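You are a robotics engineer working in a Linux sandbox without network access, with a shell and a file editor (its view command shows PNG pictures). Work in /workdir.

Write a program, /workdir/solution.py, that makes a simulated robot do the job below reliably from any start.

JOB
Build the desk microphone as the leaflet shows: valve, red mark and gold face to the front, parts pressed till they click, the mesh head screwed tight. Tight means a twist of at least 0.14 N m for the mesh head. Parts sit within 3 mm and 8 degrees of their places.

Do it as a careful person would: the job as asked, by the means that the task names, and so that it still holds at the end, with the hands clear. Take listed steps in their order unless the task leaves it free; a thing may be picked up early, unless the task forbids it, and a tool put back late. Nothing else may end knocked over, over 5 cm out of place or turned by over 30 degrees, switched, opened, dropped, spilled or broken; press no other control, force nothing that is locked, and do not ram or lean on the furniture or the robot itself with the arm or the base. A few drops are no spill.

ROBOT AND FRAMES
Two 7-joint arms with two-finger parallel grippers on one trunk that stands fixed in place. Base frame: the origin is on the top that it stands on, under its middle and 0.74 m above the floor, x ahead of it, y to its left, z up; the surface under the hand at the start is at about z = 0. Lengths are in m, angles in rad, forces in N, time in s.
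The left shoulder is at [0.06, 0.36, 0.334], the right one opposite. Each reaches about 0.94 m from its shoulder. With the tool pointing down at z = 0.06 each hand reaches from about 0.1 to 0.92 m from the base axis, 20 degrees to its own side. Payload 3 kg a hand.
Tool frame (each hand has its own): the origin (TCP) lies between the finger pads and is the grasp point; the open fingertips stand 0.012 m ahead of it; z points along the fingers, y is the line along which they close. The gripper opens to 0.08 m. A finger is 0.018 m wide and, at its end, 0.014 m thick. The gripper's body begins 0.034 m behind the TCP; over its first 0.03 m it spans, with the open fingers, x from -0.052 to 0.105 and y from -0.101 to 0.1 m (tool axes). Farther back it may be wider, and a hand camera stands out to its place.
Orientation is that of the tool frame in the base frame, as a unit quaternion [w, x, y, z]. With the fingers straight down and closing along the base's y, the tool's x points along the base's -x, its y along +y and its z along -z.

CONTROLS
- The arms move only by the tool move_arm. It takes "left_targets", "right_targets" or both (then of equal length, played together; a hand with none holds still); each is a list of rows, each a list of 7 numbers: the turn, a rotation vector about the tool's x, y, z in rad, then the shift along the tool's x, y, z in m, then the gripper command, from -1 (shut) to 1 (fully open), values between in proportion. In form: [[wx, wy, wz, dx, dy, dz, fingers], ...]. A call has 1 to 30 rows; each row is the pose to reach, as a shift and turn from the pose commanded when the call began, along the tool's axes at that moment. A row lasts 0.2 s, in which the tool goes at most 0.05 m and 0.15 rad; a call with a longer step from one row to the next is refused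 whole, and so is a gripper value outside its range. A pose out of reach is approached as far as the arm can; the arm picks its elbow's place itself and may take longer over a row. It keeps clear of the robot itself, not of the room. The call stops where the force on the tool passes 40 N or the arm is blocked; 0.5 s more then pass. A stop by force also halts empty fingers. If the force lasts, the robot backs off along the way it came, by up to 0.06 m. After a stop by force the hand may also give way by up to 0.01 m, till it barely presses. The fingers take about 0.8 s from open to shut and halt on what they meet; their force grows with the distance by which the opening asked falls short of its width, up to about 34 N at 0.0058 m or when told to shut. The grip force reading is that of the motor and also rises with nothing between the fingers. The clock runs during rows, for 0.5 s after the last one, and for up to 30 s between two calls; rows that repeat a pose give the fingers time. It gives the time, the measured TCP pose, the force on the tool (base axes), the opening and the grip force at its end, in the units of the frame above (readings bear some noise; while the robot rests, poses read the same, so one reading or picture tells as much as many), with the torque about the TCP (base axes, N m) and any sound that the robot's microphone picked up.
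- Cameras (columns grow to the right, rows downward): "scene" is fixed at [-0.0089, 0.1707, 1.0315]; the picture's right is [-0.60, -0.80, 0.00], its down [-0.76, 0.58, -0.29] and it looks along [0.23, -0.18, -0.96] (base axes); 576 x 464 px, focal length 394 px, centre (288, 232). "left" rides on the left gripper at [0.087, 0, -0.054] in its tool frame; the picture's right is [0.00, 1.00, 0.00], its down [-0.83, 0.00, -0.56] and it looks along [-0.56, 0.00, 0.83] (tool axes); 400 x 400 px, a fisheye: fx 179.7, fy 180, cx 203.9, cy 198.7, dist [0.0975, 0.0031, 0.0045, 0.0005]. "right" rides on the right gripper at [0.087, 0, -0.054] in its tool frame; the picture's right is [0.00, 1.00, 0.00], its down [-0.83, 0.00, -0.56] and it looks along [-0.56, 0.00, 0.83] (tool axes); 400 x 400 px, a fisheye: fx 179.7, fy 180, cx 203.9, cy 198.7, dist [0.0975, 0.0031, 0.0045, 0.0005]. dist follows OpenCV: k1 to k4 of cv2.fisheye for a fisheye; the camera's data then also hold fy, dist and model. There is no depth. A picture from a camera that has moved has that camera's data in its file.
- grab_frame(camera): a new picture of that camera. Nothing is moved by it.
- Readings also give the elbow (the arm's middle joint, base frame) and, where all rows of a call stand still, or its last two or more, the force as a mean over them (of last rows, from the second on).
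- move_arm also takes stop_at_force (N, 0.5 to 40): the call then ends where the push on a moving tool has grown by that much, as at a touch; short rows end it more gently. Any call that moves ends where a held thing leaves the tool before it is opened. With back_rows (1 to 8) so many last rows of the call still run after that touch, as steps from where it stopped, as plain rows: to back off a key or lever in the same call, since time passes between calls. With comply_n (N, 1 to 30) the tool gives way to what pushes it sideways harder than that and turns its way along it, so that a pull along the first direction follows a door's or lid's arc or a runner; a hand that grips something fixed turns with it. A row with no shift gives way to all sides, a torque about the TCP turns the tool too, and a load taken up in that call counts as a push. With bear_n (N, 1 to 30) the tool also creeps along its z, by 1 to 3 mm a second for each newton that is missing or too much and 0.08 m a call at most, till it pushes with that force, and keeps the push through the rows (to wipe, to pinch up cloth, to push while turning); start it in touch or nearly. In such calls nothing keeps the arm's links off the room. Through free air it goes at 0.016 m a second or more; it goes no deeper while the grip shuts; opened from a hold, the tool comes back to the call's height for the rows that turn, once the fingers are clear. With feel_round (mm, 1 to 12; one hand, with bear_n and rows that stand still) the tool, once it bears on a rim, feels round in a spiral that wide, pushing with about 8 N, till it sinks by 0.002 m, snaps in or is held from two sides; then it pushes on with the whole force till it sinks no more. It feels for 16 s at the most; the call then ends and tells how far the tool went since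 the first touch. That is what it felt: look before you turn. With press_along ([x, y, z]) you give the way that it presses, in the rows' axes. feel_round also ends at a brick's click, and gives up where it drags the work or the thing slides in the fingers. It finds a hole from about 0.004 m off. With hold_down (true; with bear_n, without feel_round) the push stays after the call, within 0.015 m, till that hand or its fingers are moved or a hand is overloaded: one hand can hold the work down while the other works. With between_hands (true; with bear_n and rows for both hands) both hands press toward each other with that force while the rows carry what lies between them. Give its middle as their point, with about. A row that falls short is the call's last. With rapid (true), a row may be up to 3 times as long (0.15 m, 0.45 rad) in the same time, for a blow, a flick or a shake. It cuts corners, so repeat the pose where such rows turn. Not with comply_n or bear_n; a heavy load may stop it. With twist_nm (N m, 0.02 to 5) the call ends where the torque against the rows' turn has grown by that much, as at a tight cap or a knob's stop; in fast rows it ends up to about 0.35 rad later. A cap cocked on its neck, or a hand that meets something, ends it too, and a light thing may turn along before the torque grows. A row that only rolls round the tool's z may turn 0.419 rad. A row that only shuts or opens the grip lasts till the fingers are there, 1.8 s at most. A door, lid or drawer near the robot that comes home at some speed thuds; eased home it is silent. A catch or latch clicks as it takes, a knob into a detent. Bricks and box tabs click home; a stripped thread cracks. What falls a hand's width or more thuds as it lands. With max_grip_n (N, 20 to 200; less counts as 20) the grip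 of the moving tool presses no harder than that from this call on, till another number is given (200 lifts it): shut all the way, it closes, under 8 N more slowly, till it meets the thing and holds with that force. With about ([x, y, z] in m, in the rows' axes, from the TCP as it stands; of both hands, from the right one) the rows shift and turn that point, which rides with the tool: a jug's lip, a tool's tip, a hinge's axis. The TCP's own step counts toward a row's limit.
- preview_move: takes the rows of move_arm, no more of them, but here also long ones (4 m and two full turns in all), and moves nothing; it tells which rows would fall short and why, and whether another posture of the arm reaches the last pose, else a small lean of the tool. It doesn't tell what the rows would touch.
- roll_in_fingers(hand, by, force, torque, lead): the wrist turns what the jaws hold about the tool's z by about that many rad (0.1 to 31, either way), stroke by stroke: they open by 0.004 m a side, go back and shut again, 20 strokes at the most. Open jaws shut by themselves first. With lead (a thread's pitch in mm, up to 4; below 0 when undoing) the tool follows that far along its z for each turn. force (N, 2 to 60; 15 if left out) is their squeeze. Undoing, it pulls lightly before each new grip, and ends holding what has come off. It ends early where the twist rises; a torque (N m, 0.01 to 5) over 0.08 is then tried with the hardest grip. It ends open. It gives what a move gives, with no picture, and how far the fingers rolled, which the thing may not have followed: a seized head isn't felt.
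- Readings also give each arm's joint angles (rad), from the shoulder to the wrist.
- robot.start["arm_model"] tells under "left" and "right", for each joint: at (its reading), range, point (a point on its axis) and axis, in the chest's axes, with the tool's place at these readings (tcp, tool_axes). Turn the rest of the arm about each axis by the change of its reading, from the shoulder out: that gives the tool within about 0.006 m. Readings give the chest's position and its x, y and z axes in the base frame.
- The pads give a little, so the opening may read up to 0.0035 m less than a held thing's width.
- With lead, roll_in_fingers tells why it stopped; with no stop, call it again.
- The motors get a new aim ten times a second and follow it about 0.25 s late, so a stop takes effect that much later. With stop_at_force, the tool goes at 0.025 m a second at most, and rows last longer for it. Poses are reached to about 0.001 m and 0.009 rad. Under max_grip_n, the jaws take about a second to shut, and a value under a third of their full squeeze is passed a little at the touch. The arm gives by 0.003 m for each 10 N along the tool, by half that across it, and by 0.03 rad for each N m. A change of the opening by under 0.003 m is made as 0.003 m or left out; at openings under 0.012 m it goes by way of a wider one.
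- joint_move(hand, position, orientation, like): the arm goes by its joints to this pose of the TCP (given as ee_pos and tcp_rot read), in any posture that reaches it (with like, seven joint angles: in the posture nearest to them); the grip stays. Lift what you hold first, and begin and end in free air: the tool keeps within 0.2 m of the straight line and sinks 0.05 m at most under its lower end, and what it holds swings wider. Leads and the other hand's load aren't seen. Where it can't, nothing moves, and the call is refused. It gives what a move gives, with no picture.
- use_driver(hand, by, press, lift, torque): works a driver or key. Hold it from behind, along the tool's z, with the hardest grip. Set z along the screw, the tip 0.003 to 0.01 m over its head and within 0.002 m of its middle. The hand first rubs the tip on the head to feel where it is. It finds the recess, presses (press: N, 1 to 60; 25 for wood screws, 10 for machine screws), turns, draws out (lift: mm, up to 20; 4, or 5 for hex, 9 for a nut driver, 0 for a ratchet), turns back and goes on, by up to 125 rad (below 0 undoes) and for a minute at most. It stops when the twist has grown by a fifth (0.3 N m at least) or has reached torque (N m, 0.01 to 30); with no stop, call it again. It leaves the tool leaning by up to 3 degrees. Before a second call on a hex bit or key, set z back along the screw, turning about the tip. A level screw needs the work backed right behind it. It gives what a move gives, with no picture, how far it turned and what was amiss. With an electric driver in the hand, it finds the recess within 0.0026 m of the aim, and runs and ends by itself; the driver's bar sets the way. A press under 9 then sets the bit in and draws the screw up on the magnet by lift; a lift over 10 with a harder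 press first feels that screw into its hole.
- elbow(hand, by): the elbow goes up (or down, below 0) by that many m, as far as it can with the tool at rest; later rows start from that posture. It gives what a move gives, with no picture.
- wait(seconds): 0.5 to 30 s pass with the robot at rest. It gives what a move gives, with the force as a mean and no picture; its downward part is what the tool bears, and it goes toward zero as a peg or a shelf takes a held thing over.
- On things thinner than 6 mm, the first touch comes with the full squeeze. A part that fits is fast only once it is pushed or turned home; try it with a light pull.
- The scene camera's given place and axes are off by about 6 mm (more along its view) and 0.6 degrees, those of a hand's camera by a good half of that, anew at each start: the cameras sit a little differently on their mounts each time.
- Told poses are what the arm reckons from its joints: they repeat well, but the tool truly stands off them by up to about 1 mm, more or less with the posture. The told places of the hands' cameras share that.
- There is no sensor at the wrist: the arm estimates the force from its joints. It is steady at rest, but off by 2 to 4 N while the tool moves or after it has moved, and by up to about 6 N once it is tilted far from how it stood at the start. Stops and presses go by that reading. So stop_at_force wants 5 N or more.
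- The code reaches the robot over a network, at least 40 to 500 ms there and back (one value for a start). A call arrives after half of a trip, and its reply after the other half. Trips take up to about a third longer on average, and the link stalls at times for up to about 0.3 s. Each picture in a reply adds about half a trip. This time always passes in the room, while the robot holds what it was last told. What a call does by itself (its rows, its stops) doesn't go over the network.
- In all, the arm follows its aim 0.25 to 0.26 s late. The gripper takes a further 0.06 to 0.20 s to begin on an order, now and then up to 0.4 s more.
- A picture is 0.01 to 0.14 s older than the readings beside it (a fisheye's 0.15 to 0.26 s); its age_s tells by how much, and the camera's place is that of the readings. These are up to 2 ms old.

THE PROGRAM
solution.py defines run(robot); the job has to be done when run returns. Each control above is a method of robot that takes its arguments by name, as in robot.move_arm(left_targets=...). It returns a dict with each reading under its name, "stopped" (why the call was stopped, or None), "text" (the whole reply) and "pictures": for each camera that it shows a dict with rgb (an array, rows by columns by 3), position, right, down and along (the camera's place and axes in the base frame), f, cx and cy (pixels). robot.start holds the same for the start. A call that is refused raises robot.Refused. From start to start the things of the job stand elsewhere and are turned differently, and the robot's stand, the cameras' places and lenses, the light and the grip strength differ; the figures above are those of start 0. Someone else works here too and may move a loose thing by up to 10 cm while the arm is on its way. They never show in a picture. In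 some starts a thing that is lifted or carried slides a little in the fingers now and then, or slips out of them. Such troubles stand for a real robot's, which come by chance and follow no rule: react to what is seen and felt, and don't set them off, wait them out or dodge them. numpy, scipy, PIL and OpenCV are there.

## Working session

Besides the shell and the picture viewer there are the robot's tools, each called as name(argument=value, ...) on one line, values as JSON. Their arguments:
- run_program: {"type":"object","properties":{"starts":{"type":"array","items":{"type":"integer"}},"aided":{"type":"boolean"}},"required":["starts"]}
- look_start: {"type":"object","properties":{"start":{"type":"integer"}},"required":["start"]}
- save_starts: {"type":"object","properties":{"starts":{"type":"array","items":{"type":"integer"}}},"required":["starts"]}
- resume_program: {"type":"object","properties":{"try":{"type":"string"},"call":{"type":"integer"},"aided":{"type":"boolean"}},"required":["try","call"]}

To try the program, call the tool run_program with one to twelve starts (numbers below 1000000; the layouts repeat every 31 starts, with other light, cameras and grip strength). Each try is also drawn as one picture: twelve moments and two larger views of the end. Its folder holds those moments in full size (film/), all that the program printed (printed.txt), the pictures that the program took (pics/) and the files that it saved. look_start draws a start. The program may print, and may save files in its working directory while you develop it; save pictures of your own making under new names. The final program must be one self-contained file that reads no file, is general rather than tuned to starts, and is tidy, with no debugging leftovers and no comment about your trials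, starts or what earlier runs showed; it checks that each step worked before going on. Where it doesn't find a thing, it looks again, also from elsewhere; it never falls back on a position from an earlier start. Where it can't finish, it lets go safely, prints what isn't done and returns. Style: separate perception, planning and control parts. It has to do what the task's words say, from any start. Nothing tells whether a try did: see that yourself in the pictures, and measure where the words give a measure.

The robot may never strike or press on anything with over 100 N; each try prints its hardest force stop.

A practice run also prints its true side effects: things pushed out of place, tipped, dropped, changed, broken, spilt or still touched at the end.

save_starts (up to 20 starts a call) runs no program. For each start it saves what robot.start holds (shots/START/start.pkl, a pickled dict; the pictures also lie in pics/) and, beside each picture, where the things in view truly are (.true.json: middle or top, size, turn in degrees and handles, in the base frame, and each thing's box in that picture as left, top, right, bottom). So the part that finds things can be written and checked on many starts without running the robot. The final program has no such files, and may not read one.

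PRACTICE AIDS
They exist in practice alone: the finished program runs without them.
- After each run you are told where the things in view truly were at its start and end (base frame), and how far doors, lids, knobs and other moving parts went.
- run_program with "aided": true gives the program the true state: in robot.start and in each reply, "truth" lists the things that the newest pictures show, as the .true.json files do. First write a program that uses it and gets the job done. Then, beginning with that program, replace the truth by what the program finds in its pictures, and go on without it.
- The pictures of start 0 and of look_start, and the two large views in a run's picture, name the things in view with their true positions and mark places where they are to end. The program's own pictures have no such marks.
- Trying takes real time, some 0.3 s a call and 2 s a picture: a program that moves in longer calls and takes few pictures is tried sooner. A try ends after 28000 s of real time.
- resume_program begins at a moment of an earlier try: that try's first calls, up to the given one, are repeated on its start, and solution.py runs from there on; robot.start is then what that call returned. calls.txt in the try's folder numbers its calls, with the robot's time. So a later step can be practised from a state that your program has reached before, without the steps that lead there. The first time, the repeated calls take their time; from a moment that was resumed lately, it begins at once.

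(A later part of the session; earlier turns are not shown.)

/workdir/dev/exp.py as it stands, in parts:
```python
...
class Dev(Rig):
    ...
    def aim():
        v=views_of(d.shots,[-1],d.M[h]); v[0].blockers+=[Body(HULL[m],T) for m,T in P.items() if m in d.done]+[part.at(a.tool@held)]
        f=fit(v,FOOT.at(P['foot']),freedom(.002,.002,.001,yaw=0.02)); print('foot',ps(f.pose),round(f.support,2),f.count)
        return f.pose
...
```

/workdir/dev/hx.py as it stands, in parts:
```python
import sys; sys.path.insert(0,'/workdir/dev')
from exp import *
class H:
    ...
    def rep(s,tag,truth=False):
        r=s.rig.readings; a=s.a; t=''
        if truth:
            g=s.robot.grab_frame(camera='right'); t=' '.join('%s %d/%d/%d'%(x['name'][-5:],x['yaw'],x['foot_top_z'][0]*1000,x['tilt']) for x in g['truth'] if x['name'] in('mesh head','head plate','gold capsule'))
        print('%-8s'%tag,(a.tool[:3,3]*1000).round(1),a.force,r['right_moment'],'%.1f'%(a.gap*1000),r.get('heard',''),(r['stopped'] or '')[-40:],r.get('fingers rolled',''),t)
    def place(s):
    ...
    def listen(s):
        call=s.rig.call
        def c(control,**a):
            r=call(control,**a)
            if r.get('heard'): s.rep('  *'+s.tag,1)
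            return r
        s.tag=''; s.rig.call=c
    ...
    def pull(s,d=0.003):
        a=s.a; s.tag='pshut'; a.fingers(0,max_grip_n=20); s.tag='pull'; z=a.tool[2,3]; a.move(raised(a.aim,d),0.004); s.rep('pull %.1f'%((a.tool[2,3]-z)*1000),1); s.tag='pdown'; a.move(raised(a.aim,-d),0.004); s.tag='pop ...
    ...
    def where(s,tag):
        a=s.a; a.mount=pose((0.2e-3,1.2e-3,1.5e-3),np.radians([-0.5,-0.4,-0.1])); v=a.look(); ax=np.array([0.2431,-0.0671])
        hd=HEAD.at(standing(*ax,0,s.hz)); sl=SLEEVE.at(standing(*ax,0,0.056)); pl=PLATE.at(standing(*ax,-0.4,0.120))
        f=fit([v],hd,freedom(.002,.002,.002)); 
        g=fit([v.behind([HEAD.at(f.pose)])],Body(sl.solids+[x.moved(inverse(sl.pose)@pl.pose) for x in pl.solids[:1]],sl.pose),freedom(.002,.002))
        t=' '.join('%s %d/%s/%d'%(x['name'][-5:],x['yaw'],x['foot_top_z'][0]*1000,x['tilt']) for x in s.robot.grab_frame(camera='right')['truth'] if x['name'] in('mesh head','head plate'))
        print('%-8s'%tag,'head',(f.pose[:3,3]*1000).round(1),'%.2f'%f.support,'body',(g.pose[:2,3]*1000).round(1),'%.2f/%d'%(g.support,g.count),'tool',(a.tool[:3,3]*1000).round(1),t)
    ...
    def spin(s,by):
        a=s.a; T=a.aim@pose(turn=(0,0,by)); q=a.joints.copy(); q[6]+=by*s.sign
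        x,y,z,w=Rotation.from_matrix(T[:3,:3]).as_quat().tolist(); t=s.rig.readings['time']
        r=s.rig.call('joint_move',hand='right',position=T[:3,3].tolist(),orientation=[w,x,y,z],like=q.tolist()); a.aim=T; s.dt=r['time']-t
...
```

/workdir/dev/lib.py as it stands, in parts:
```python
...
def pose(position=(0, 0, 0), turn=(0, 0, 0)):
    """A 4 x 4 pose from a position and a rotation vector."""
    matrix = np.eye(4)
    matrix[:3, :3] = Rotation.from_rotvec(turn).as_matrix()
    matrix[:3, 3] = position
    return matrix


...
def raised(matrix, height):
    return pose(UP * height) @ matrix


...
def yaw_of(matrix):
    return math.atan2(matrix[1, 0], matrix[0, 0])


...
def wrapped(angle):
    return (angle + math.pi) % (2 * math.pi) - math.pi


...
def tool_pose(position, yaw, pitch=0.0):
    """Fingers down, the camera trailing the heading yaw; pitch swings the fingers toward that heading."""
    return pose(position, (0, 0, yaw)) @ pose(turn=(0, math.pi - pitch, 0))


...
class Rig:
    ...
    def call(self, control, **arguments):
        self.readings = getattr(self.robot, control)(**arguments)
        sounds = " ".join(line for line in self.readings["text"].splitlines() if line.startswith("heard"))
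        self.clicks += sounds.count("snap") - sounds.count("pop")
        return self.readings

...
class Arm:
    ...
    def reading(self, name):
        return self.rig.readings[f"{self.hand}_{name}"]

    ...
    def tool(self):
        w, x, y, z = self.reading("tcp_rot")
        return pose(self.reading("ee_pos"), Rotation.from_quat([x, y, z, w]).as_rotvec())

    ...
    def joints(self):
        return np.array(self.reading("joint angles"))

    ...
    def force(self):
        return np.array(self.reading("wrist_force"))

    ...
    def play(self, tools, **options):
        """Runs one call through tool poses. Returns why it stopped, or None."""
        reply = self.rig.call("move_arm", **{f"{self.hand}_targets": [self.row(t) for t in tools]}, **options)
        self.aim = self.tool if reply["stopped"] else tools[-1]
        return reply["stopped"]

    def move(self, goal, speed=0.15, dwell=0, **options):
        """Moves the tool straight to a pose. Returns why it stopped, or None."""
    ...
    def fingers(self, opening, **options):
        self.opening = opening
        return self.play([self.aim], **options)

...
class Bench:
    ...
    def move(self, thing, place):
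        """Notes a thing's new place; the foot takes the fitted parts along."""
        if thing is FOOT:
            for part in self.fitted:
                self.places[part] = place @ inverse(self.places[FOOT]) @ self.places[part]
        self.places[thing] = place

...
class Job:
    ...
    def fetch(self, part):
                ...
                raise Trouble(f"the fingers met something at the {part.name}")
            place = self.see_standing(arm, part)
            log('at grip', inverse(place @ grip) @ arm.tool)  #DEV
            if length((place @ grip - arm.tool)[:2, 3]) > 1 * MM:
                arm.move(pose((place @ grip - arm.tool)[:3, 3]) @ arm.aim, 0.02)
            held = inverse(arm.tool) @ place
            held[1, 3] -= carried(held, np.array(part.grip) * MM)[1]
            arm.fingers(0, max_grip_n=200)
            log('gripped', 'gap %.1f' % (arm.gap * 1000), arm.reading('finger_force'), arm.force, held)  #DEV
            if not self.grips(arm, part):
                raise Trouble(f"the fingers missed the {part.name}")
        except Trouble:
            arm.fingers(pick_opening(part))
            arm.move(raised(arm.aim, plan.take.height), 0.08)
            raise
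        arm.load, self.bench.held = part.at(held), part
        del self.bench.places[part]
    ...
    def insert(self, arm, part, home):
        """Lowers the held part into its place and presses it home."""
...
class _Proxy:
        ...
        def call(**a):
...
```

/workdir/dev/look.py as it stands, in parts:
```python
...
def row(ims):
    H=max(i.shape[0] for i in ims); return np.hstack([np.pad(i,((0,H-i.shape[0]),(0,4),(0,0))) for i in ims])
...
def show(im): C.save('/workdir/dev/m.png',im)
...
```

```bash
cd /workdir && tail -3 runs/035_start33/calls.txt; grep -n "joint_move" runs/035_start33/calls.txt | sed -n 7,12p; cat > solution.py <<'EOF'
import sys; sys.path.insert(0,'/workdir/dev')
from hx import *
def run(robot):
    h=H(robot); a=h.a; h.listen(); rig=h.rig; h.tag='go'; a.opening=0.066
    a.aim=tool_pose((0.2432,-0.0672,0.171),yaw_of(a.tool)+math.pi); a.aim[:3,3]=a.tool[:3,3]; a.move(tool_pose((0.2432,-0.0672,0.171),yaw_of(a.tool)+math.pi),0.02)
    a.fingers(0.048); h.rep('grip %.1f'%a.reading('finger_force'),1); y0=yaw_of(a.tool)
    def step(d):
        a.move(a.aim@pose(turn=(0,0,d)),dwell=1); g=[x['yaw'] for x in robot.grab_frame(camera='right')['truth'] if x['name'] in('mesh head','head plate')]
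        return '%.1f:%d:%.2f'%(math.degrees(wrapped(yaw_of(a.tool)-y0)),g[-1],rig.readings['right_moment'][2])
    for n,d in ((12,-0.05),(13,0.05),(8,-0.05),(14,0.05)):
        out=[]
        for k in range(n):
            out.append(step(d))
            if rig.clicks<0: break
        print(' '.join(out))
        if rig.clicks<0: break
    a.fingers(0.066); h.rep('open',1)
EOF
```

```text
393 598.4 s move_arm
394 599.8 s move_arm
395 599.9 s grab_frame
15:15 23.5 s joint_move
18:18 27.5 s joint_move
21:21 33.1 s joint_move
24:24 37.4 s joint_move
25:25 39.4 s joint_move
26:26 41.6 s joint_move
```

resume_program(try="035_start33", call=394, aided=true)

```text
start 33: the program ran to its end; ended at 648 s after 73 calls; force stops 0; side effects: none; picture: runs/036_start33/film.png
truly, at the start (base frame, m): microphone foot middle [0.232, -0.063, 0.025], turned -112.0 degrees; damper ring middle [0.224, 0.118, 0.005], turned -101.0 degrees; green amplifier board middle [0.32, -0.21, 0.036], turned -90.0 degrees; body sleeve middle [0.341, 0.292, 0.035], turned -88.0 degrees; transformer can middle [0.291, 0.108, 0.016], turned -114.0 degrees; microphone frame middle [0.178, -0.22, 0.041], turned -95.0 degrees; glass valve middle [0.315, -0.275, 0.038], turned -90.0 degrees; head plate middle [0.253, -0.341, 0.011], turned -113.0 degrees; gold capsule middle [0.315, -0.33, 0.037], turned -90.0 degrees; mesh head middle [0.143, 0.101, 0.032], turned -73.0 degrees; cream knob middle [0.338, 0.09, 0.009], turned -83.0 degrees; cream knob middle [0.176, 0.263, 0.009], turned -79.0 degrees; pop screen middle [0.315, -0.405, 0.091], turned -90.0 degrees; microphone leaflet middle [0.5, -0.018, 0.133], turned -100.0 degrees
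truly, at the end (base frame, m): microphone foot middle [0.232, -0.063, 0.025], turned -112.0 degrees; damper ring middle [0.243, -0.068, 0.033], turned -108.0 degrees; body sleeve middle [0.244, -0.067, 0.091], turned -94.0 degrees; transformer can middle [0.287, -0.027, 0.045], turned -107.0 degrees; microphone frame middle [0.243, -0.067, 0.079], turned -112.0 degrees; head plate middle [0.245, -0.067, 0.131], turned -111.0 degrees; mesh head middle [0.245, -0.067, 0.167], turned -72.0 degrees; cream knob middle [0.338, 0.09, 0.009], turned -83.0 degrees; cream knob middle [0.176, 0.263, 0.009], turned -79.0 degrees; pop screen middle [0.315, -0.405, 0.091], turned -90.0 degrees; microphone leaflet middle [0.5, -0.018, 0.133], turned -100.0 degrees
grip 20.9 [242.4 -67.3 171.1] [ 0.7 -0.9  3.1] [0.0, 0.21, -0.07] 53.1    plate -113/120/0  head -94/135/0
2.5:-92:-0.40 5.4:-89:-0.40 8.3:-86:-0.26 11.4:-83:-0.28 14.1:-80:-0.25 17.0:-77:-0.22 19.9:-75:-0.21 23.1:-71:-0.16 25.7:-69:-0.08 28.5:-66:0.02 31.3:-63:-0.08 34.6:-60:-0.12
31.8:-63:-0.08 28.9:-65:-0.13 25.8:-68:-0.11 23.3:-71:-0.06 20.4:-74:-0.06 17.6:-77:-0.05 14.7:-79:-0.07 11.8:-82:-0.01 9.2:-85:-0.01 6.3:-88:0.07 3.2:-91:0.02 0.7:-93:0.23 -2.4:-95:0.14
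  *go    [243.4 -66.9 171.1] [-0.5 -1.7  1.1] [0.09, 0.16, -0.2] 52.8 pop   plate -111/120/0  head -72/135/0
-0.6:-93:-0.26 2.5:-89:-0.27 5.4:-87:-0.25 8.3:-84:-0.18 11.3:-81:-0.22 14.1:-78:-0.26 16.9:-75:-0.25 20.2:-72:-0.20
  *go    [243.3 -66.9 171.1] [-0.8 -1.2  0.7] [0.13, 0.16, -0.18] 65.7 snap   plate -111/120/0  head -72/135/0
open     [243.3 -66.9 171.1] [-0.8 -1.2  0.7] [0.13, 0.16, -0.18] 65.7 snap   plate -111/120/0  head -72/135/0
```

```bash
cd /workdir && sed -n 351,355p runs/035_start33/calls.txt; cat > solution.py <<'EOF'
import sys; sys.path.insert(0,'/workdir/dev')
from hx import *
def run(robot):
    h=H(robot); a=h.a; h.listen(); rig=h.rig; h.tag='go'; a.opening=0.062
    a.aim=tool_pose((0.2432,-0.0672,0.172),yaw_of(a.tool)+math.pi)
    def yaw(): return [x['yaw'] for x in robot.grab_frame(camera='right')['truth'] if x['name']=='mesh head'][0]
    def stroke(g,by,q):
        a.fingers(0.062); h.spin(q-a.joints[6]); a.fingers(g); f=a.reading('finger_force'); q0=a.joints[6]; h.spin(by); r=rig.readings
        print('g %.1f F %.1f>%.1f by %.1f went %.2f dt %.1f yaw %d Mz %.2f'%(g*1000,f,a.reading('finger_force'),by,a.joints[6]-q0,h.dt,yaw(),r['right_moment'][2]),(a.tool[:3,3]*1000).round(1),r['stopped'] or '')
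        if r['stopped']: a.aim=tool_pose((0.2432,-0.0672,0.172),yaw_of(a.tool)+math.pi)
    for g,by in ((0.0527,2.5),(0.0527,1.2),(0.053,2.5),(0.052,2.5),(0.052,1.2),(0.051,1.2),(0.051,2.5)):
        stroke(g,by,-2); stroke(0.0505,-0.8,-0.5)
        if rig.clicks<0: break
    a.fingers(0.066)
EOF
```

```text
351 542.1 s move_arm
352 549.7 s joint_move
353 550.8 s move_arm
354 554.5 s joint_move
355 554.6 s grab_frame
```

resume_program(try="035_start33", call=352, aided=true)

```text
start 33: the program ran to its end; ended at 653 s after 73 calls; force stops 0; side effects: none; picture: runs/037_start33/film.png
truly, at the start (base frame, m): microphone foot middle [0.232, -0.063, 0.025], turned -112.0 degrees; damper ring middle [0.224, 0.118, 0.005], turned -101.0 degrees; green amplifier board middle [0.32, -0.21, 0.036], turned -90.0 degrees; body sleeve middle [0.341, 0.292, 0.035], turned -88.0 degrees; transformer can middle [0.291, 0.108, 0.016], turned -114.0 degrees; microphone frame middle [0.178, -0.22, 0.041], turned -95.0 degrees; glass valve middle [0.315, -0.275, 0.038], turned -90.0 degrees; head plate middle [0.253, -0.341, 0.011], turned -113.0 degrees; gold capsule middle [0.315, -0.33, 0.037], turned -90.0 degrees; mesh head middle [0.143, 0.101, 0.032], turned -73.0 degrees; cream knob middle [0.338, 0.09, 0.009], turned -83.0 degrees; cream knob middle [0.176, 0.263, 0.009], turned -79.0 degrees; pop screen middle [0.315, -0.405, 0.091], turned -90.0 degrees; microphone leaflet middle [0.5, -0.018, 0.133], turned -100.0 degrees
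truly, at the end (base frame, m): microphone foot middle [0.247, -0.049, 0.025], turned -132.0 degrees; damper ring middle [0.255, -0.057, 0.033], turned -128.0 degrees; green amplifier board middle [0.263, -0.063, 0.089], turned -132.0 degrees; body sleeve middle [0.256, -0.057, 0.091], turned -111.0 degrees; transformer can middle [0.311, -0.034, 0.045], turned -127.0 degrees; microphone frame middle [0.256, -0.057, 0.079], turned -132.0 degrees; glass valve middle [0.247, -0.049, 0.085], turned -95.0 degrees; head plate middle [0.066, 0.116, 0.027], turned -131.0 degrees; mesh head middle [0.093, 0.093, 0.027], turned -132.0 degrees; cream knob middle [0.338, 0.09, 0.009], turned -83.0 degrees; cream knob middle [0.176, 0.263, 0.009], turned -79.0 degrees; pop screen middle [0.315, -0.405, 0.091], turned -90.0 degrees; microphone leaflet middle [0.5, -0.018, 0.133], turned -100.0 degrees
g 52.7 F 1.2>0.6 by 2.5 went 2.49 dt 4.2 yaw -88 Mz -0.02 [243.2 -67.3 171.8] 
g 50.5 F 13.9>13.7 by -0.8 went -0.78 dt 1.9 yaw -42 Mz -0.25 [243.1 -67.3 171.8] 
g 52.7 F 3.6>0.7 by 1.2 went 0.84 dt 2.1 yaw -81 Mz -0.22 [243.1 -67.3 171.5] stopped (right hand): the held thing left the tool; the commanded pose is now the measured one
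g 50.5 F 14.3>14.1 by -0.8 went -0.78 dt 2.0 yaw -35 Mz -0.11 [243.1 -67.2 171.9] 
g 53.0 F 0.1>1.5 by 2.5 went 2.50 dt 4.2 yaw -101 Mz -0.08 [243.3 -67.7 171.8] 
g 50.5 F 10.5>8.5 by -0.8 went -0.79 dt 1.9 yaw -51 Mz -0.08 [241.9 -68.2 171.7] 
g 52.0 F 5.2>6.5 by 2.5 went 2.49 dt 4.2 yaw -101 Mz 0.00 [243.7 -67.3 172.2] 
g 50.5 F 10.5>10.4 by -0.8 went -0.78 dt 1.9 yaw -55 Mz -0.10 [241.6 -66.9 171.7] 
g 52.0 F 2.3>4.0 by 1.2 went 1.20 dt 2.5 yaw -95 Mz 0.04 [241.7 -68.4 171.3] 
g 50.5 F 9.0>9.8 by -0.8 went -0.80 dt 2.0 yaw -48 Mz -0.22 [241.7 -67.6 172.1] 
g 51.0 F 9.1>9.0 by 1.2 went 1.20 dt 2.5 yaw -102 Mz -0.03 [241.4 -68.  171.3] 
g 50.5 F 13.6>14.0 by -0.8 went -0.80 dt 1.9 yaw -56 Mz -0.19 [241.6 -67.4 171.7] 
g 51.0 F 9.9>3.1 by 2.5 went 2.49 dt 4.5 yaw -117 Mz 0.10 [240.3 -64.8 171.2] stopped (right hand): the held thing left the tool; the commanded pose is now the measured one
  *go    [244.4 -67.5 172.2] [ 2.2 -1.6  2.3] [-0.03, -0.01, -0.21] 62.4 pop   plate -133/121/4  head -114/136/4
  *go    [243.3 -67.1 172.4] [-0.8  0.   1.4] [0.02, 0.04, -0.11] 50.2 thud e commanded pose is now the measured one  plate -131/-6/91  head -132/-11/91
g 50.5 F 2.9>0.1 by -0.8 went -0.50 dt 1.7 yaw -132 Mz -0.11 [243.3 -67.1 172.4] stopped (right hand): the held thing left the tool; the commanded pose is now the measured one
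```

```bash
cd /workdir && cat > solution.py <<'EOF'
import sys,os; sys.path.insert(0,'/workdir/dev')
from hx import *
def run(robot):
    n=int(open('/workdir/dev/count').read()); open('/workdir/dev/count','w').write(str(n+1))
    h=H(robot); a=h.a; rig=h.rig; a.opening=0.062
    def tr(): return {x['name']:x for x in robot.grab_frame(camera='right')['truth']}
    def at(dx): return tool_pose((0.2432+dx,-0.0672,0.1735),yaw_of(a.tool)+math.pi)
    a.aim=a.tool; a.move(at(0),0.02); h.spin(-2.6-a.joints[6]); y=tr()['mesh head']['yaw']
    for dx in (0,0.0005,-0.0005,0.001,-0.001,0.0015):
        out=[]
        for by in (4,-4,4,-4):
            a.fingers(0.062); a.move(pose((0,0,0.004))@at(dx),0.02); a.move(at(dx),0.02); a.fingers(0.0528); f=a.reading('finger_force'); p=a.tool[:2,3]*1000-(243.2,-67.2)
            if n==0: h.spin(by)
            else: a.play([a.aim@pose(turn=(0,0,by*k/20)) for k in range(1,21)])
            st=rig.readings['stopped']; t=tr(); y2=t['mesh head']['yaw']; e=a.tool[:2,3]*1000-(243.2,-67.2)
            out.append('F%.0f (%.1f %.1f)>(%.1f %.1f) slip %d%s'%(f,*p,*e,math.degrees(wrapped(math.radians(y2-y)+by)),' STOP' if st else '')); y=y2
            if st: a.fingers(0.062); a.aim=at(dx); h.spin((1.4 if by>0 else -2.6)-a.joints[6])
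            if rig.clicks<0:
                a.fingers(0.062); rig.call('wait',seconds=.5); out.append('POP %s %d'%(t['head plate']['yaw'],rig.clicks))
                if rig.clicks<0: break
        print(dx,' | '.join(out))
        if rig.clicks<0: break
    a.fingers(0.066)
EOF
echo 0 > dev/count; chmod 666 dev/count
```

```text
(no output)
```

resume_program(try="031_start33", call=331, aided=true)

```text
start 33: the program ran to its end; ended at 609 s after 62 calls; force stops 0; side effects: none; picture: runs/038_start33/film.png
truly, at the start (base frame, m): microphone foot middle [0.232, -0.063, 0.025], turned -112.0 degrees; damper ring middle [0.224, 0.118, 0.005], turned -101.0 degrees; green amplifier board middle [0.32, -0.21, 0.036], turned -90.0 degrees; body sleeve middle [0.341, 0.292, 0.035], turned -88.0 degrees; transformer can middle [0.291, 0.108, 0.016], turned -114.0 degrees; microphone frame middle [0.178, -0.22, 0.041], turned -95.0 degrees; glass valve middle [0.315, -0.275, 0.038], turned -90.0 degrees; head plate middle [0.253, -0.341, 0.011], turned -113.0 degrees; gold capsule middle [0.315, -0.33, 0.037], turned -90.0 degrees; mesh head middle [0.143, 0.101, 0.032], turned -73.0 degrees; cream knob middle [0.338, 0.09, 0.009], turned -83.0 degrees; cream knob middle [0.176, 0.263, 0.009], turned -79.0 degrees; pop screen middle [0.315, -0.405, 0.091], turned -90.0 degrees; microphone leaflet middle [0.5, -0.018, 0.133], turned -100.0 degrees
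truly, at the end (base frame, m): microphone foot middle [0.232, -0.063, 0.025], turned -112.0 degrees; damper ring middle [0.243, -0.068, 0.033], turned -108.0 degrees; body sleeve middle [0.243, -0.068, 0.091], turned -95.0 degrees; transformer can middle [0.287, -0.027, 0.045], turned -107.0 degrees; microphone frame middle [0.243, -0.067, 0.079], turned -112.0 degrees; head plate middle [0.243, -0.067, 0.132], turned 158.0 degrees; mesh head middle [0.243, -0.067, 0.17], turned 3.0 degrees; cream knob middle [0.338, 0.09, 0.009], turned -83.0 degrees; cream knob middle [0.176, 0.263, 0.009], turned -79.0 degrees; pop screen middle [0.315, -0.405, 0.091], turned -90.0 degrees; microphone leaflet middle [0.5, -0.018, 0.133], turned -100.0 degrees
0 F4 (-0.1 -0.2)>(0.0 -0.2) slip 2 | F3 (0.2 -0.3)>(0.0 -0.2) slip -1 | F4 (-0.1 0.0)>(0.2 0.0) slip 1 | F4 (-0.1 -0.2)>(-0.1 -0.2) slip 0
0.0005 F3 (0.3 0.1)>(0.0 0.0) slip 31 STOP | F0 (0.3 -0.3)>(0.4 0.0) slip -3 | F1 (0.4 0.0)>(0.1 0.0) slip 13 | F3 (0.6 -0.4)>(0.5 0.0) slip -4
-0.0005 F0 (-0.6 -0.2)>(-0.2 -0.1) slip 2 | POP 158.0 -1
```

resume_program(try="031_start33", call=331, aided=true)

```text
start 33: the program ran to its end; ended at 560 s after 38 calls; force stops 0; side effects: none; picture: runs/039_start33/film.png
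truly, at the start (base frame, m): microphone foot middle [0.232, -0.063, 0.025], turned -112.0 degrees; damper ring middle [0.224, 0.118, 0.005], turned -101.0 degrees; green amplifier board middle [0.32, -0.21, 0.036], turned -90.0 degrees; body sleeve middle [0.341, 0.292, 0.035], turned -88.0 degrees; transformer can middle [0.291, 0.108, 0.016], turned -114.0 degrees; microphone frame middle [0.178, -0.22, 0.041], turned -95.0 degrees; glass valve middle [0.315, -0.275, 0.038], turned -90.0 degrees; head plate middle [0.253, -0.341, 0.011], turned -113.0 degrees; gold capsule middle [0.315, -0.33, 0.037], turned -90.0 degrees; mesh head middle [0.143, 0.101, 0.032], turned -73.0 degrees; cream knob middle [0.338, 0.09, 0.009], turned -83.0 degrees; cream knob middle [0.176, 0.263, 0.009], turned -79.0 degrees; pop screen middle [0.315, -0.405, 0.091], turned -90.0 degrees; microphone leaflet middle [0.5, -0.018, 0.133], turned -100.0 degrees
truly, at the end (base frame, m): microphone foot middle [0.232, -0.063, 0.025], turned -112.0 degrees; damper ring middle [0.243, -0.068, 0.033], turned -108.0 degrees; body sleeve middle [0.244, -0.068, 0.091], turned -95.0 degrees; transformer can middle [0.287, -0.027, 0.045], turned -107.0 degrees; microphone frame middle [0.243, -0.067, 0.079], turned -112.0 degrees; head plate middle [0.243, -0.067, 0.132], turned 174.0 degrees; mesh head middle [0.243, -0.067, 0.169], turned 111.0 degrees; cream knob middle [0.338, 0.09, 0.009], turned -83.0 degrees; cream knob middle [0.176, 0.263, 0.009], turned -79.0 degrees; pop screen middle [0.315, -0.405, 0.091], turned -90.0 degrees; microphone leaflet middle [0.5, -0.018, 0.133], turned -100.0 degrees
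0 F4 (-0.1 -0.1)>(-0.1 -0.1) slip 2 | F3 (-0.1 0.0)>(0.3 -0.2) slip -1 | F3 (0.3 0.0)>(-0.2 0.2) slip 2 | F34 (-0.3 0.2)>(-0.4 0.1) slip 139 STOP
0.0005 F0 (0.4 0.0)>(0.2 0.1) slip 6 | POP 174.0 -1
```

```bash
cd /workdir && ls runs/034_start33/pics | head -8; cd dev && python - <<'EOF'
from look import *
import glob,json
from PIL import Image
fs=sorted(glob.glob('/workdir/runs/034_start33/pics/*right.png'))
ims=[]
for f in (fs[0],fs[2],fs[4],fs[6]):
    im=np.array(Image.open(f).convert('RGB')); ims.append(cv2.resize(im[60:330,90:320],None,fx=1.4,fy=1.4,interpolation=cv2.INTER_CUBIC))
show(row(ims))
EOF
```

```text
380_right.json
380_right.png
383_right.json
383_right.png
384_right.json
384_right.png
387_right.json
387_right.png
```

View /workdir/dev/m.png

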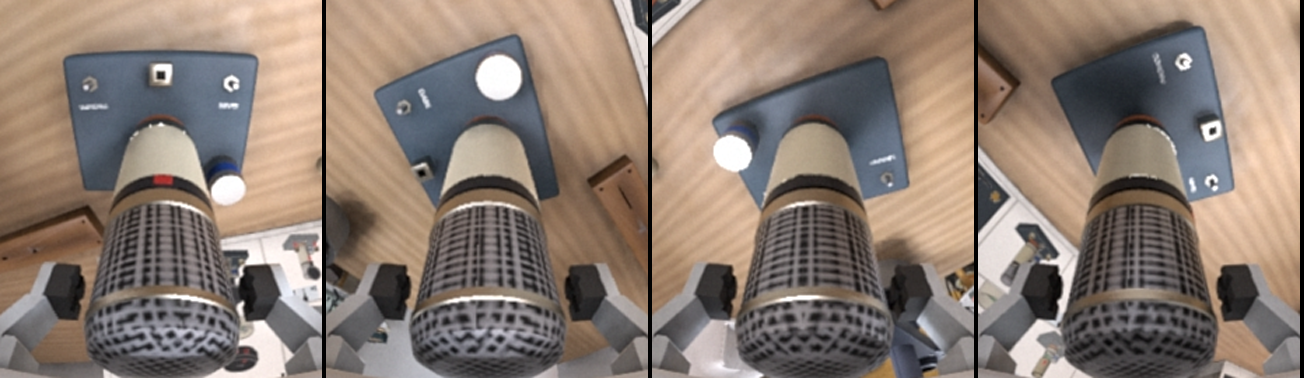

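```bash
cd /workdir && for r in 025 026; do echo == $r; sed -n 3,30p runs/${r}_start33/solution.py; cut -c1-170 runs/${r}_start33/printed.txt | head -24; done
```

```text
== 025
def run(robot):
    h=H(robot); a=h.a; h.listen(); h.place(); h.upright(); rig=h.rig
    for k in range(2): h.roll(0.1,2)
    T=a.aim
    for name,d in (('up',[0,0,.001,0,0,0]),('+y',[0,.0006,0,0,0,0]),('-x',[-.0006,0,0,0,0,0]),('rx',[0,0,0,.006,0,0])):
        h.tag='shut'; a.fingers(0,max_grip_n=20); h.tag=name; print(name)
        for k in range(9):
            if rig.clicks<0: break
            a.move(nudged(a.aim,np.array(d)),dwell=2); print('   ',(a.tool[:3,3]*1000).round(1),a.force,rig.readings['right_moment'])
        a.move(T,0.02)
        if not h.relatch(): return
placed   [243.7 -66.6 186.1] [ 1.2 -1.1  1. ] [-0.15, -0.16, -0.03] 52.1    plate -113/120/0 psule -112/133/0  head -94/140/0
roll2    [244.  -66.5 186.9] [1.4 0.5 2.4] [-0.18, 0.28, -0.09] 66.7   0.105 plate -113/120/0 psule -112/133/0  head -100/140/0
roll2    [244.1 -66.5 186.8] [0.  0.7 1.9] [-0.15, 0.04, -0.05] 66.7   0.105 plate -113/120/0 psule -112/133/0  head -105/140/0
up
    [244.1 -66.6 186.8] [ 0.5  1.4 -1.7] [-0.1, 0.02, -0.08]
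    [244.  -66.6 186.8] [ 0.5  1.5 -5.3] [-0.1, 0.03, -0.08]
    [244.  -66.6 186.9] [ 0.7  1.9 -8.8] [-0.11, 0.05, -0.08]
  *up    [243.3 -66.5 191.7] [-1.8  0.4  1.6] [-0.16, -0.2, -0.12] 52.5 pop   plate -113/124/0 psule -112/137/0  head -104/143/0
    [243.3 -66.5 191.7] [-1.8  0.4  1.6] [-0.16, -0.2, -0.12]
relatch26 [244.7 -64.9 215. ] [-2.2 -3.2 26.5] [-0.24, -0.05, -0.05] 0.0    plate -113/120/0 psule -112/133/0  head -104/140/0
== 026
def run(robot):
    h=H(robot); a=h.a; h.listen(); h.place(); h.upright(); rig=h.rig
    for k in range(2): h.roll(0.1,2)
    T=a.aim
    h.tag='shut'; a.fingers(0,max_grip_n=200); h.tag='up'
    a.move(raised(T,0.005),0.003); h.rep('up',1)
    h.tag='down'; a.move(raised(T,-0.001),0.003); h.rep('down',1)
    for f in (6,10,14,18,22,26,30):
        if rig.clicks<0: h.tag='bear%d'%f; a.bear(f,comply_n=2); h.rep(h.tag)
    h.rep('pressed',1); h.tag='unload'; a.bear(2); h.rep('unload',1)
    h.tag='open'; a.fingers(0.066); rig.call('wait',seconds=1); h.rep('open',1)
    h.pull(0.002); h.rep('end',1)
placed   [243.8 -66.5 186.1] [ 1.2 -2.4  1.7] [-0.1, -0.09, -0.08] 52.1    plate -113/120/0 psule -112/133/0  head -94/140/0
roll2    [244.  -66.4 186.5] [1.3 0.6 2.7] [-0.21, 0.25, -0.12] 66.7   0.105 plate -113/120/0 psule -112/133/0  head -100/140/0
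roll2    [244.1 -66.5 186.4] [1.1 0.7 1.9] [-0.01, 0.21, -0.03] 66.7   0.105 plate -113/120/0 psule -112/133/0  head -105/140/0
  *up    [244.1 -66.6 191.7] [ 0.8  1.8 -0.1] [-0.07, 0.23, -0.19] 52.1 pop   plate -113/126/0 psule -112/139/0  head -105/145/0
up       [244.1 -66.6 191.7] [ 0.8  1.8 -0.1] [-0.07, 0.23, -0.19] 52.1 pop   plate -113/125/0 psule -112/139/0  head -105/145/0
down     [244.2 -66.2 187.7] [-0.2 -0.9  5.8] [-0.14, 0.26, -0.2] 52.1    plate -113/121/0 psule -112/134/0  head -105/141/0
bear6    [244.2 -66.2 187.7] [ 0.1 -0.7  3.6] [-0.11, 0.25, -0.2] 52.5    
bear10   [244.3 -66.4 187.7] [-0.5  0.   8.1] [-0.11, 0.26, -0.26] 52.5    
bear14   [244.4 -66.4 187.6] [-1.  -0.6 12.9] [-0.16, 0.3, -0.26] 52.1    
bear18   [244.2 -66.3 187.5] [ 0.7 -1.  16.3] [0.11, 0.22, -0.23] 52.1    
bear22   [244.5 -66.5 185.6] [-2.8 -3.3 22.2] [0.05, 0.24, -0.25] 52.1    
bear26   [244.3 -66.5 185.5] [-0.4 -1.7 23.9] [0.03, 0.17, -0.19] 52.1    
bear30   [244.4 -66.5 185.5] [-1.2 -2.5 26.6] [0.05, 0.15, -0.19] 52.1    
pressed  [244.4 -66.5 185.5] [-1.2 -2.5 26.6] [0.05, 0.15, -0.19] 52.1    plate -113/120/0 psule -111/133/0  head -104/140/0
unload   [242.9 -68.  185.3] [ 1.9 -0.4  1.6] [0.33, -0.01, -0.22] 52.1    plate -113/120/0 psule -111/133/0  head -104/140/0
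open     [242.  -69.1 184.4] [-0.3 -0.7  1. ] [-0.06, 0.17, -0.13] 66.3    plate -113/120/1 psule -112/133/1  head -104/139/1
pull 2.0 [242.2 -68.7 186.4] [ 0.9 -0.4 -1.2] [0.03, 0.24, -0.02] 52.5    plate -113/122/1 psule -112/135/1  head -104/141/1
end      [242.  -69.4 184.5] [ 0.4 -1.3  1.8] [-0.02, 0.21, -0.06] 66.3    plate -113/121/0 psule -111/135/0  head -104/141/0
```

```bash
cd /workdir && cat > solution.py <<'EOF'
import sys; sys.path.insert(0,'/workdir/dev')
from hx import *
def run(robot):
    h=H(robot); a=h.a; h.listen(); rig=h.rig; h.tag='go'; a.opening=0.062
    a.aim=tool_pose((0.2434,-0.0672,0.173),yaw_of(a.tool)+math.pi)
    def yaw(): return [x['yaw'] for x in robot.grab_frame(camera='right')['truth'] if x['name']=='mesh head'][0]
    def mz(): return rig.readings['right_moment'][2]
    def grip(g): a.opening=g; a.play([a.aim]*3)
    h.spin(-1-a.joints[6]); grip(0.052); h.spin(0.7); grip(0.06)
    for mode,g in (('j',0.052),('j',0.0505),('m',0.052),('m',0.0505),('j',0.049)):
        h.spin(-0.5-a.joints[6]); out=[]
        for k in range(12):
            if yaw()<-95: break
            grip(g); f=a.reading('finger_force'); m0=mz()
            h.spin(0.12) if mode=='j' else a.play([a.aim@pose(turn=(0,0,0.12))])
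            m=mz(); p=a.tool[:2,3]*1000-(243.4,-67.2); grip(0.06); out.append('%d F%.0f %.2f %.2f d%.2f (%.1f %.1f)'%(yaw(),f,m0,m,m-mz(),*p))
            if rig.clicks<0: return
        print(mode,g,' | '.join(out))
        grip(0.051); h.spin(-0.75); grip(0.06)
EOF
```

```text
(no output)
```

resume_program(try="035_start33", call=352, aided=true)

```text
start 33: the program ran to its end; ended at 811 s after 270 calls; force stops 0; side effects: none; picture: runs/040_start33/film.png
truly, at the start (base frame, m): microphone foot middle [0.232, -0.063, 0.025], turned -112.0 degrees; damper ring middle [0.224, 0.118, 0.005], turned -101.0 degrees; green amplifier board middle [0.32, -0.21, 0.036], turned -90.0 degrees; body sleeve middle [0.341, 0.292, 0.035], turned -88.0 degrees; transformer can middle [0.291, 0.108, 0.016], turned -114.0 degrees; microphone frame middle [0.178, -0.22, 0.041], turned -95.0 degrees; glass valve middle [0.315, -0.275, 0.038], turned -90.0 degrees; head plate middle [0.253, -0.341, 0.011], turned -113.0 degrees; gold capsule middle [0.315, -0.33, 0.037], turned -90.0 degrees; mesh head middle [0.143, 0.101, 0.032], turned -73.0 degrees; cream knob middle [0.338, 0.09, 0.009], turned -83.0 degrees; cream knob middle [0.176, 0.263, 0.009], turned -79.0 degrees; pop screen middle [0.315, -0.405, 0.091], turned -90.0 degrees; microphone leaflet middle [0.5, -0.018, 0.133], turned -100.0 degrees
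truly, at the end (base frame, m): microphone foot middle [0.232, -0.063, 0.025], turned -112.0 degrees; damper ring middle [0.243, -0.067, 0.033], turned -108.0 degrees; body sleeve middle [0.243, -0.068, 0.091], turned -95.0 degrees; transformer can middle [0.287, -0.027, 0.045], turned -107.0 degrees; microphone frame middle [0.243, -0.067, 0.079], turned -112.0 degrees; head plate middle [0.243, -0.067, 0.131], turned -115.0 degrees; mesh head middle [0.243, -0.067, 0.167], turned -60.0 degrees; cream knob middle [0.338, 0.09, 0.009], turned -83.0 degrees; cream knob middle [0.176, 0.263, 0.009], turned -79.0 degrees; pop screen middle [0.315, -0.405, 0.091], turned -90.0 degrees; microphone leaflet middle [0.5, -0.018, 0.133], turned -100.0 degrees
j 0.052 -60 F4 -0.25 -0.30 d-0.03 (-0.1 -0.1) | -67 F3 -0.28 -0.19 d0.00 (-0.1 -0.1) | -72 F4 -0.19 -0.15 d0.02 (-0.1 -0.1) | -78 F4 -0.17 -0.07 d0.08 (-0.2 -0.1) | -82 F4 -0.15 -0.08 d0.13 (0.1 0.0) | -83 F4 -0.20 -0.08 d0.07 (0.1 0.0) | -87 F7 -0.15 -0.10 d0.15 (0.1 0.0) | -88 F7 -0.25 -0.13 d0.06 (0.3 0.0) | -88 F4 -0.20 -0.20 d0.04 (0.2 -0.1) | -88 F3 -0.22 -0.04 d0.10 (0.1 -0.1) | -90 F7 -0.14 0.00 d0.14 (0.1 -0.2) | -90 F8 -0.15 0.03 d0.05 (0.0 -0.2)
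  *go    [243.1 -67.4 172.7] [-1.  -0.2  2.1] [-0.01, 0.04, -0.13] 53.5 pop   plate -115/120/0  head -96/135/0
  *go    [243.2 -67.4 172.7] [-0.4  0.   2.3] [-0.02, 0.02, -0.15] 60.4 snap   plate -115/120/0  head -96/135/0
j 0.0505 -54 F14 -0.17 -0.11 d0.01 (-0.1 0.2) | -61 F14 -0.12 -0.17 d-0.01 (0.0 0.2) | -68 F14 -0.16 -0.14 d0.04 (0.0 0.2) | -75 F14 -0.18 -0.08 d0.06 (0.1 0.2) | -81 F14 -0.14 -0.02 d0.15 (0.1 0.1) | -88 F14 -0.17 -0.06 d0.17 (0.2 0.1) | -94 F14 -0.23 -0.06 d0.23 (0.2 0.0) | -94 F14 -0.28 -0.02 d0.19 (0.4 0.0) | -94 F11 -0.21 0.12 d0.18 (0.0 -0.1) | -94 F10 -0.05 -0.03 d0.23 (-0.1 -0.1) | -96 F14 -0.25 -0.13 d0.02 (-0.3 -0.2)
m 0.052 -60 F7 -0.14 -0.13 d-0.03 (-0.3 0.2) | -67 F7 -0.10 0.03 d0.01 (-0.3 0.2) | -73 F7 0.02 -0.10 d0.04 (-0.2 0.1) | -80 F8 -0.13 -0.03 d0.11 (-0.2 0.1) | -87 F7 -0.13 0.07 d0.20 (-0.1 0.0) | -91 F7 -0.12 -0.02 d0.14 (-0.1 0.0) | -92 F7 -0.16 -0.25 d0.10 (-0.1 -0.1) | -92 F8 -0.32 -0.05 d0.13 (0.4 0.1) | -93 F4 -0.17 0.04 d0.16 (0.2 -0.1) | -96 F7 -0.11 0.14 d0.24 (0.2 -0.2)
m 0.0505 -59 F14 -0.22 -0.22 d-0.03 (-0.1 0.2) | -66 F14 -0.19 -0.26 d-0.02 (-0.1 0.2) | -73 F14 -0.24 -0.15 d0.02 (-0.1 0.2) | -80 F14 -0.17 -0.08 d0.11 (0.0 0.1) | -86 F14 -0.19 0.05 d0.15 (0.0 0.1) | -93 F14 -0.10 0.05 d0.20 (0.0 0.1) | -96 F14 -0.13 0.05 d0.14 (0.3 0.0)
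j 0.049 -60 F20 -0.20 -0.26 d-0.02 (0.1 0.4) | -67 F21 -0.23 -0.23 d0.02 (0.1 0.4) | -73 F21 -0.26 -0.10 d0.06 (0.1 0.2) | -80 F20 -0.17 -0.09 d0.11 (0.0 0.2) | -87 F21 -0.20 0.02 d0.16 (0.1 0.1) | -93 F18 -0.14 -0.06 d0.21 (0.1 0.0) | -95 F18 -0.25 0.11 d0.30 (1.1 0.2) | -96 F18 -0.18 0.42 d0.57 (0.2 0.0)
```

```bash
cd /workdir && tail -2 runs/038_start33/calls.txt; cat > solution.py <<'EOF'
import sys; sys.path.insert(0,'/workdir/dev')
from hx import *
def run(robot):
    h=H(robot); a=h.a; h.listen(); rig=h.rig; h.tag='go'; a.opening=0.062; rig.clicks=-1
    a.aim=tool_pose((0.2434,-0.0672,0.1735),yaw_of(a.tool)+math.pi)
    def yaw(): return [x['yaw'] for x in robot.grab_frame(camera='right')['truth'] if x['name']=='head plate'][0]
    def grip(g): a.opening=g; a.play([a.aim]*3)
    for k in range(4):
        e=wrapped(math.radians(yaw()+112))
        if abs(e)<0.03: break
        grip(0.052); h.spin(float(np.clip(e,-0.8,0.8))); grip(0.062); h.rep('back',1)
    h.hz=0.139; h.where('look')
    if rig.clicks<0:
        T=a.aim; grip(0.049)
        for d in (2,4,5,6,7,8,9):
            a.move(raised(T,-d*MM),0.01,comply_n=1); h.rep('push%d'%d,1)
            if rig.clicks>=0 or a.tool[2,3]<T[2,3]-0.0012: break
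        a.move(raised(T,-0.001),0.01); h.rep('unload',1); grip(0.062); h.rep('open',1); h.where('look')
        h.pull(0.0015)
EOF
```

```text
392 607.2 s wait
393 608.5 s move_arm
```

resume_program(try="038_start33", call=392, aided=true)

```text
start 33: the program ran to its end; ended at 641 s after 41 calls; force stops 0; side effects: none; picture: runs/041_start33/film.png
truly, at the start (base frame, m): microphone foot middle [0.232, -0.063, 0.025], turned -112.0 degrees; damper ring middle [0.224, 0.118, 0.005], turned -101.0 degrees; green amplifier board middle [0.32, -0.21, 0.036], turned -90.0 degrees; body sleeve middle [0.341, 0.292, 0.035], turned -88.0 degrees; transformer can middle [0.291, 0.108, 0.016], turned -114.0 degrees; microphone frame middle [0.178, -0.22, 0.041], turned -95.0 degrees; glass valve middle [0.315, -0.275, 0.038], turned -90.0 degrees; head plate middle [0.253, -0.341, 0.011], turned -113.0 degrees; gold capsule middle [0.315, -0.33, 0.037], turned -90.0 degrees; mesh head middle [0.143, 0.101, 0.032], turned -73.0 degrees; cream knob middle [0.338, 0.09, 0.009], turned -83.0 degrees; cream knob middle [0.176, 0.263, 0.009], turned -79.0 degrees; pop screen middle [0.315, -0.405, 0.091], turned -90.0 degrees; microphone leaflet middle [0.5, -0.018, 0.133], turned -100.0 degrees
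truly, at the end (base frame, m): microphone foot middle [0.232, -0.063, 0.025], turned -112.0 degrees; damper ring middle [0.243, -0.068, 0.033], turned -108.0 degrees; body sleeve middle [0.243, -0.068, 0.091], turned -95.0 degrees; transformer can middle [0.287, -0.027, 0.045], turned -107.0 degrees; microphone frame middle [0.243, -0.067, 0.079], turned -112.0 degrees; head plate middle [0.243, -0.068, 0.132], turned -112.0 degrees; mesh head middle [0.243, -0.068, 0.17], turned 93.0 degrees; cream knob middle [0.338, 0.09, 0.009], turned -83.0 degrees; cream knob middle [0.176, 0.263, 0.009], turned -79.0 degrees; pop screen middle [0.315, -0.405, 0.091], turned -90.0 degrees; microphone leaflet middle [0.5, -0.018, 0.133], turned -100.0 degrees
back     [243.2 -67.4 173.6] [-0.5  1.2  2. ] [-0.19, 0.11, -0.02] 62.4    plate -156/121/0  head 49/139/0
back     [243.3 -67.2 173.6] [-1.2 -0.3  1.9] [-0.14, -0.05, -0.18] 62.4    plate -112/121/0  head 93/139/0
look     head [243.3 -67.1 139. ] 0.75 body [243.1 -67.4] 0.82/102 tool [243.4 -67.2 173.6] plate -112/121.0/0  head 93/139.0/0
push2    [243.5 -66.9 173.5] [-2.  -1.6  7.5] [-0.17, -0.02, -0.18] 53.1    plate -112/121/0  head 93/139/0
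push4    [243.8 -66.3 173.6] [-0.4 -0.1 12.9] [-0.22, -0.1, -0.15] 53.1    plate -112/121/0  head 93/138/0
push5    [244.  -66.2 173.5] [-2.5 -1.2 15.7] [-0.16, -0.02, -0.14] 53.1    plate -112/121/0  head 93/138/0
push6    [244.2 -65.9 173.4] [-0.1 -1.6 17. ] [-0.17, -0.12, -0.16] 53.1    plate -112/121/1  head 93/138/1
push7    [244.1 -66.  173.3] [-0.8 -0.4 19.7] [-0.15, -0.06, -0.15] 53.1    plate -112/121/1  head 93/138/1
push8    [244.2 -66.1 172.5] [-1.  -0.8 20.2] [-0.15, -0.13, -0.09] 53.1    plate -112/120/1  head 93/138/1
push9    [244.3 -65.8 171.8] [-0.9 -1.  21.4] [-0.09, -0.11, -0.1] 53.1    plate -112/120/1  head 93/137/1
unload   [243.5 -67.2 172.5] [0.  2.8 3.4] [0.02, -0.16, -0.1] 53.1    plate -112/121/0  head 93/139/0
open     [243.3 -67.7 172.4] [0.6 0.3 1.8] [-0.12, 0.09, -0.07] 62.0    plate -112/121/0  head 93/139/0
look     head [243.4 -67.  139. ] 0.81 body [243.3 -67.2] 0.78/103 tool [243.3 -67.7 172.4] plate -112/121.0/0  head 93/139.0/0
pull 1.1 [243.3 -67.9 173.5] [ 0.3  0.5 -0.5] [-0.05, 0.08, -0.08] 53.1    plate -112/122/0  head 93/140/0
```

```bash
cd /workdir && cat > solution.py <<'EOF'
import sys; sys.path.insert(0,'/workdir/dev')
from hx import *
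def run(robot):
    h=H(robot); a=h.a; h.listen(); rig=h.rig; h.tag='go'; a.opening=0.062; rig.clicks=-1
    a.aim=tool_pose((0.2434,-0.0672,0.1735),yaw_of(a.tool)+math.pi)
    def yaw(): return [x['yaw'] for x in robot.grab_frame(camera='right')['truth'] if x['name']=='head plate'][0]
    def grip(g): a.opening=g; a.play([a.aim]*3)
    for k in range(4):
        e=wrapped(math.radians(yaw()+112))
        if abs(e)<0.03: break
        grip(0.052); h.spin(float(np.clip(e,-0.8,0.8))); grip(0.062)
    T=a.aim; grip(0.049); off=np.zeros(3); trail=[]
    for d in (2,4,5,6,7,8,9,10,11,12):
        off[:2]-=0.8*(a.tool-T)[:2,3]; off[2]=-d*MM; trail.append(off.copy())
        a.move(pose(off)@T,0.01); h.rep('push%d'%d,1)
        if rig.clicks>=0 or a.force[2]>30: break
    print(off)
    a.move(raised(T,-0.001),0.01); h.rep('unload',1); grip(0.062); h.rep('open',1)
    h.pull(0.0015)
EOF
```

```text
(no output)
```

resume_program(try="038_start33", call=392, aided=true)

```text
start 33: the program ran to its end; ended at 641 s after 39 calls; force stops 0; side effects: none; picture: runs/042_start33/film.png
truly, at the start (base frame, m): microphone foot middle [0.232, -0.063, 0.025], turned -112.0 degrees; damper ring middle [0.224, 0.118, 0.005], turned -101.0 degrees; green amplifier board middle [0.32, -0.21, 0.036], turned -90.0 degrees; body sleeve middle [0.341, 0.292, 0.035], turned -88.0 degrees; transformer can middle [0.291, 0.108, 0.016], turned -114.0 degrees; microphone frame middle [0.178, -0.22, 0.041], turned -95.0 degrees; glass valve middle [0.315, -0.275, 0.038], turned -90.0 degrees; head plate middle [0.253, -0.341, 0.011], turned -113.0 degrees; gold capsule middle [0.315, -0.33, 0.037], turned -90.0 degrees; mesh head middle [0.143, 0.101,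 0.032], turned -73.0 degrees; cream knob middle [0.338, 0.09, 0.009], turned -83.0 degrees; cream knob middle [0.176, 0.263, 0.009], turned -79.0 degrees; pop screen middle [0.315, -0.405, 0.091], turned -90.0 degrees; microphone leaflet middle [0.5, -0.018, 0.133], turned -100.0 degrees
truly, at the end (base frame, m): microphone foot middle [0.232, -0.063, 0.025], turned -112.0 degrees; damper ring middle [0.243, -0.068, 0.033], turned -108.0 degrees; body sleeve middle [0.243, -0.068, 0.091], turned -95.0 degrees; transformer can middle [0.287, -0.027, 0.045], turned -107.0 degrees; microphone frame middle [0.243, -0.067, 0.079], turned -112.0 degrees; head plate middle [0.243, -0.068, 0.132], turned -113.0 degrees; mesh head middle [0.243, -0.068, 0.17], turned 92.0 degrees; cream knob middle [0.338, 0.09, 0.009], turned -83.0 degrees; cream knob middle [0.176, 0.263, 0.009], turned -79.0 degrees; pop screen middle [0.315, -0.405, 0.091], turned -90.0 degrees; microphone leaflet middle [0.5, -0.018, 0.133], turned -100.0 degrees
push2    [243.7 -67.1 173.5] [-1.8 -1.6  7.4] [-0.18, -0.03, -0.17] 53.1    plate -112/121/0  head 93/139/0
push4    [243.6 -66.5 173.3] [-2.1 -0.4 13.4] [-0.2, 0.21, -0.18] 53.1    plate -112/121/0  head 93/139/0
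push5    [243.5 -66.5 173.3] [ 0.9 -1.8 15.9] [-0.24, 0.04, -0.23] 53.1    plate -112/121/0  head 93/138/0
push6    [243.8 -66.6 173.2] [-1.2 -0.1 18.6] [-0.15, 0.18, -0.19] 53.1    plate -112/121/0  head 93/138/0
push7    [243.6 -66.6 173.1] [ 0.6 -0.1 20.6] [-0.24, 0.13, -0.19] 53.1    plate -112/121/0  head 93/138/0
push8    [243.4 -66.8 172.3] [ 1.1  1.  20.9] [-0.24, 0.21, -0.17] 53.1    plate -112/121/1  head 93/138/1
push9    [243.  -67.6 171.4] [ 0.8  0.9 21.2] [-0.27, 0.19, -0.11] 53.1    plate -112/120/1  head 93/137/1
push10   [243.7 -67.  169.6] [ 0.3  2.7 17.6] [-0.23, 0.17, -0.02] 53.1    plate -113/120/0  head 92/137/0
push11   [243.6 -67.  169.6] [ 1.6  2.6 19.5] [-0.29, 0.16, -0.03] 53.1    plate -113/120/0  head 92/137/0
push12   [243.5 -66.9 169.1] [ 1.3  1.9 20.6] [-0.26, 0.16, 0.0] 53.1    plate -113/120/0  head 92/137/0
[-0.0012 -0.0024 -0.012 ]
unload   [243.2 -67.6 172.1] [ 0.  -1.8  1.7] [0.12, 0.14, -0.11] 53.1    plate -113/123/0  head 92/141/0
open     [243.1 -67.6 172.1] [-0.1 -2.   1.9] [0.13, 0.12, -0.11] 62.0    plate -113/121/0  head 92/139/0
pull 1.1 [243.2 -67.8 173.1] [-1.1 -2.   1.3] [0.12, 0.02, -0.08] 53.1    plate -113/123/0  head 92/140/0
```

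```bash
cd /workdir && sed -i 's/T=a.aim; grip(0.049)/T=a.aim; a.fingers(0,max_grip_n=200)/; s/for d in (2,4,5,6,7,8,9,10,11,12)/for d in (3,5,7,8,9,10,11,12)/; s/a.move(raised(T,-0.001),0.01); h.rep(.unload.,1)/a.move(pose((0,0,a.tool[2,3]-T[2,3]-0.0005))@T,0.01); h.rep("unload",1)/' solution.py && tail -9 solution.py
```

```text
        grip(0.052); h.spin(float(np.clip(e,-0.8,0.8))); grip(0.062)
    T=a.aim; a.fingers(0,max_grip_n=200); off=np.zeros(3); trail=[]
    for d in (3,5,7,8,9,10,11,12):
        off[:2]-=0.8*(a.tool-T)[:2,3]; off[2]=-d*MM; trail.append(off.copy())
        a.move(pose(off)@T,0.01); h.rep('push%d'%d,1)
        if rig.clicks>=0 or a.force[2]>30: break
    print(off)
    a.move(pose((0,0,a.tool[2,3]-T[2,3]-0.0005))@T,0.01); h.rep("unload",1); grip(0.062); h.rep('open',1)
    h.pull(0.0015)
```

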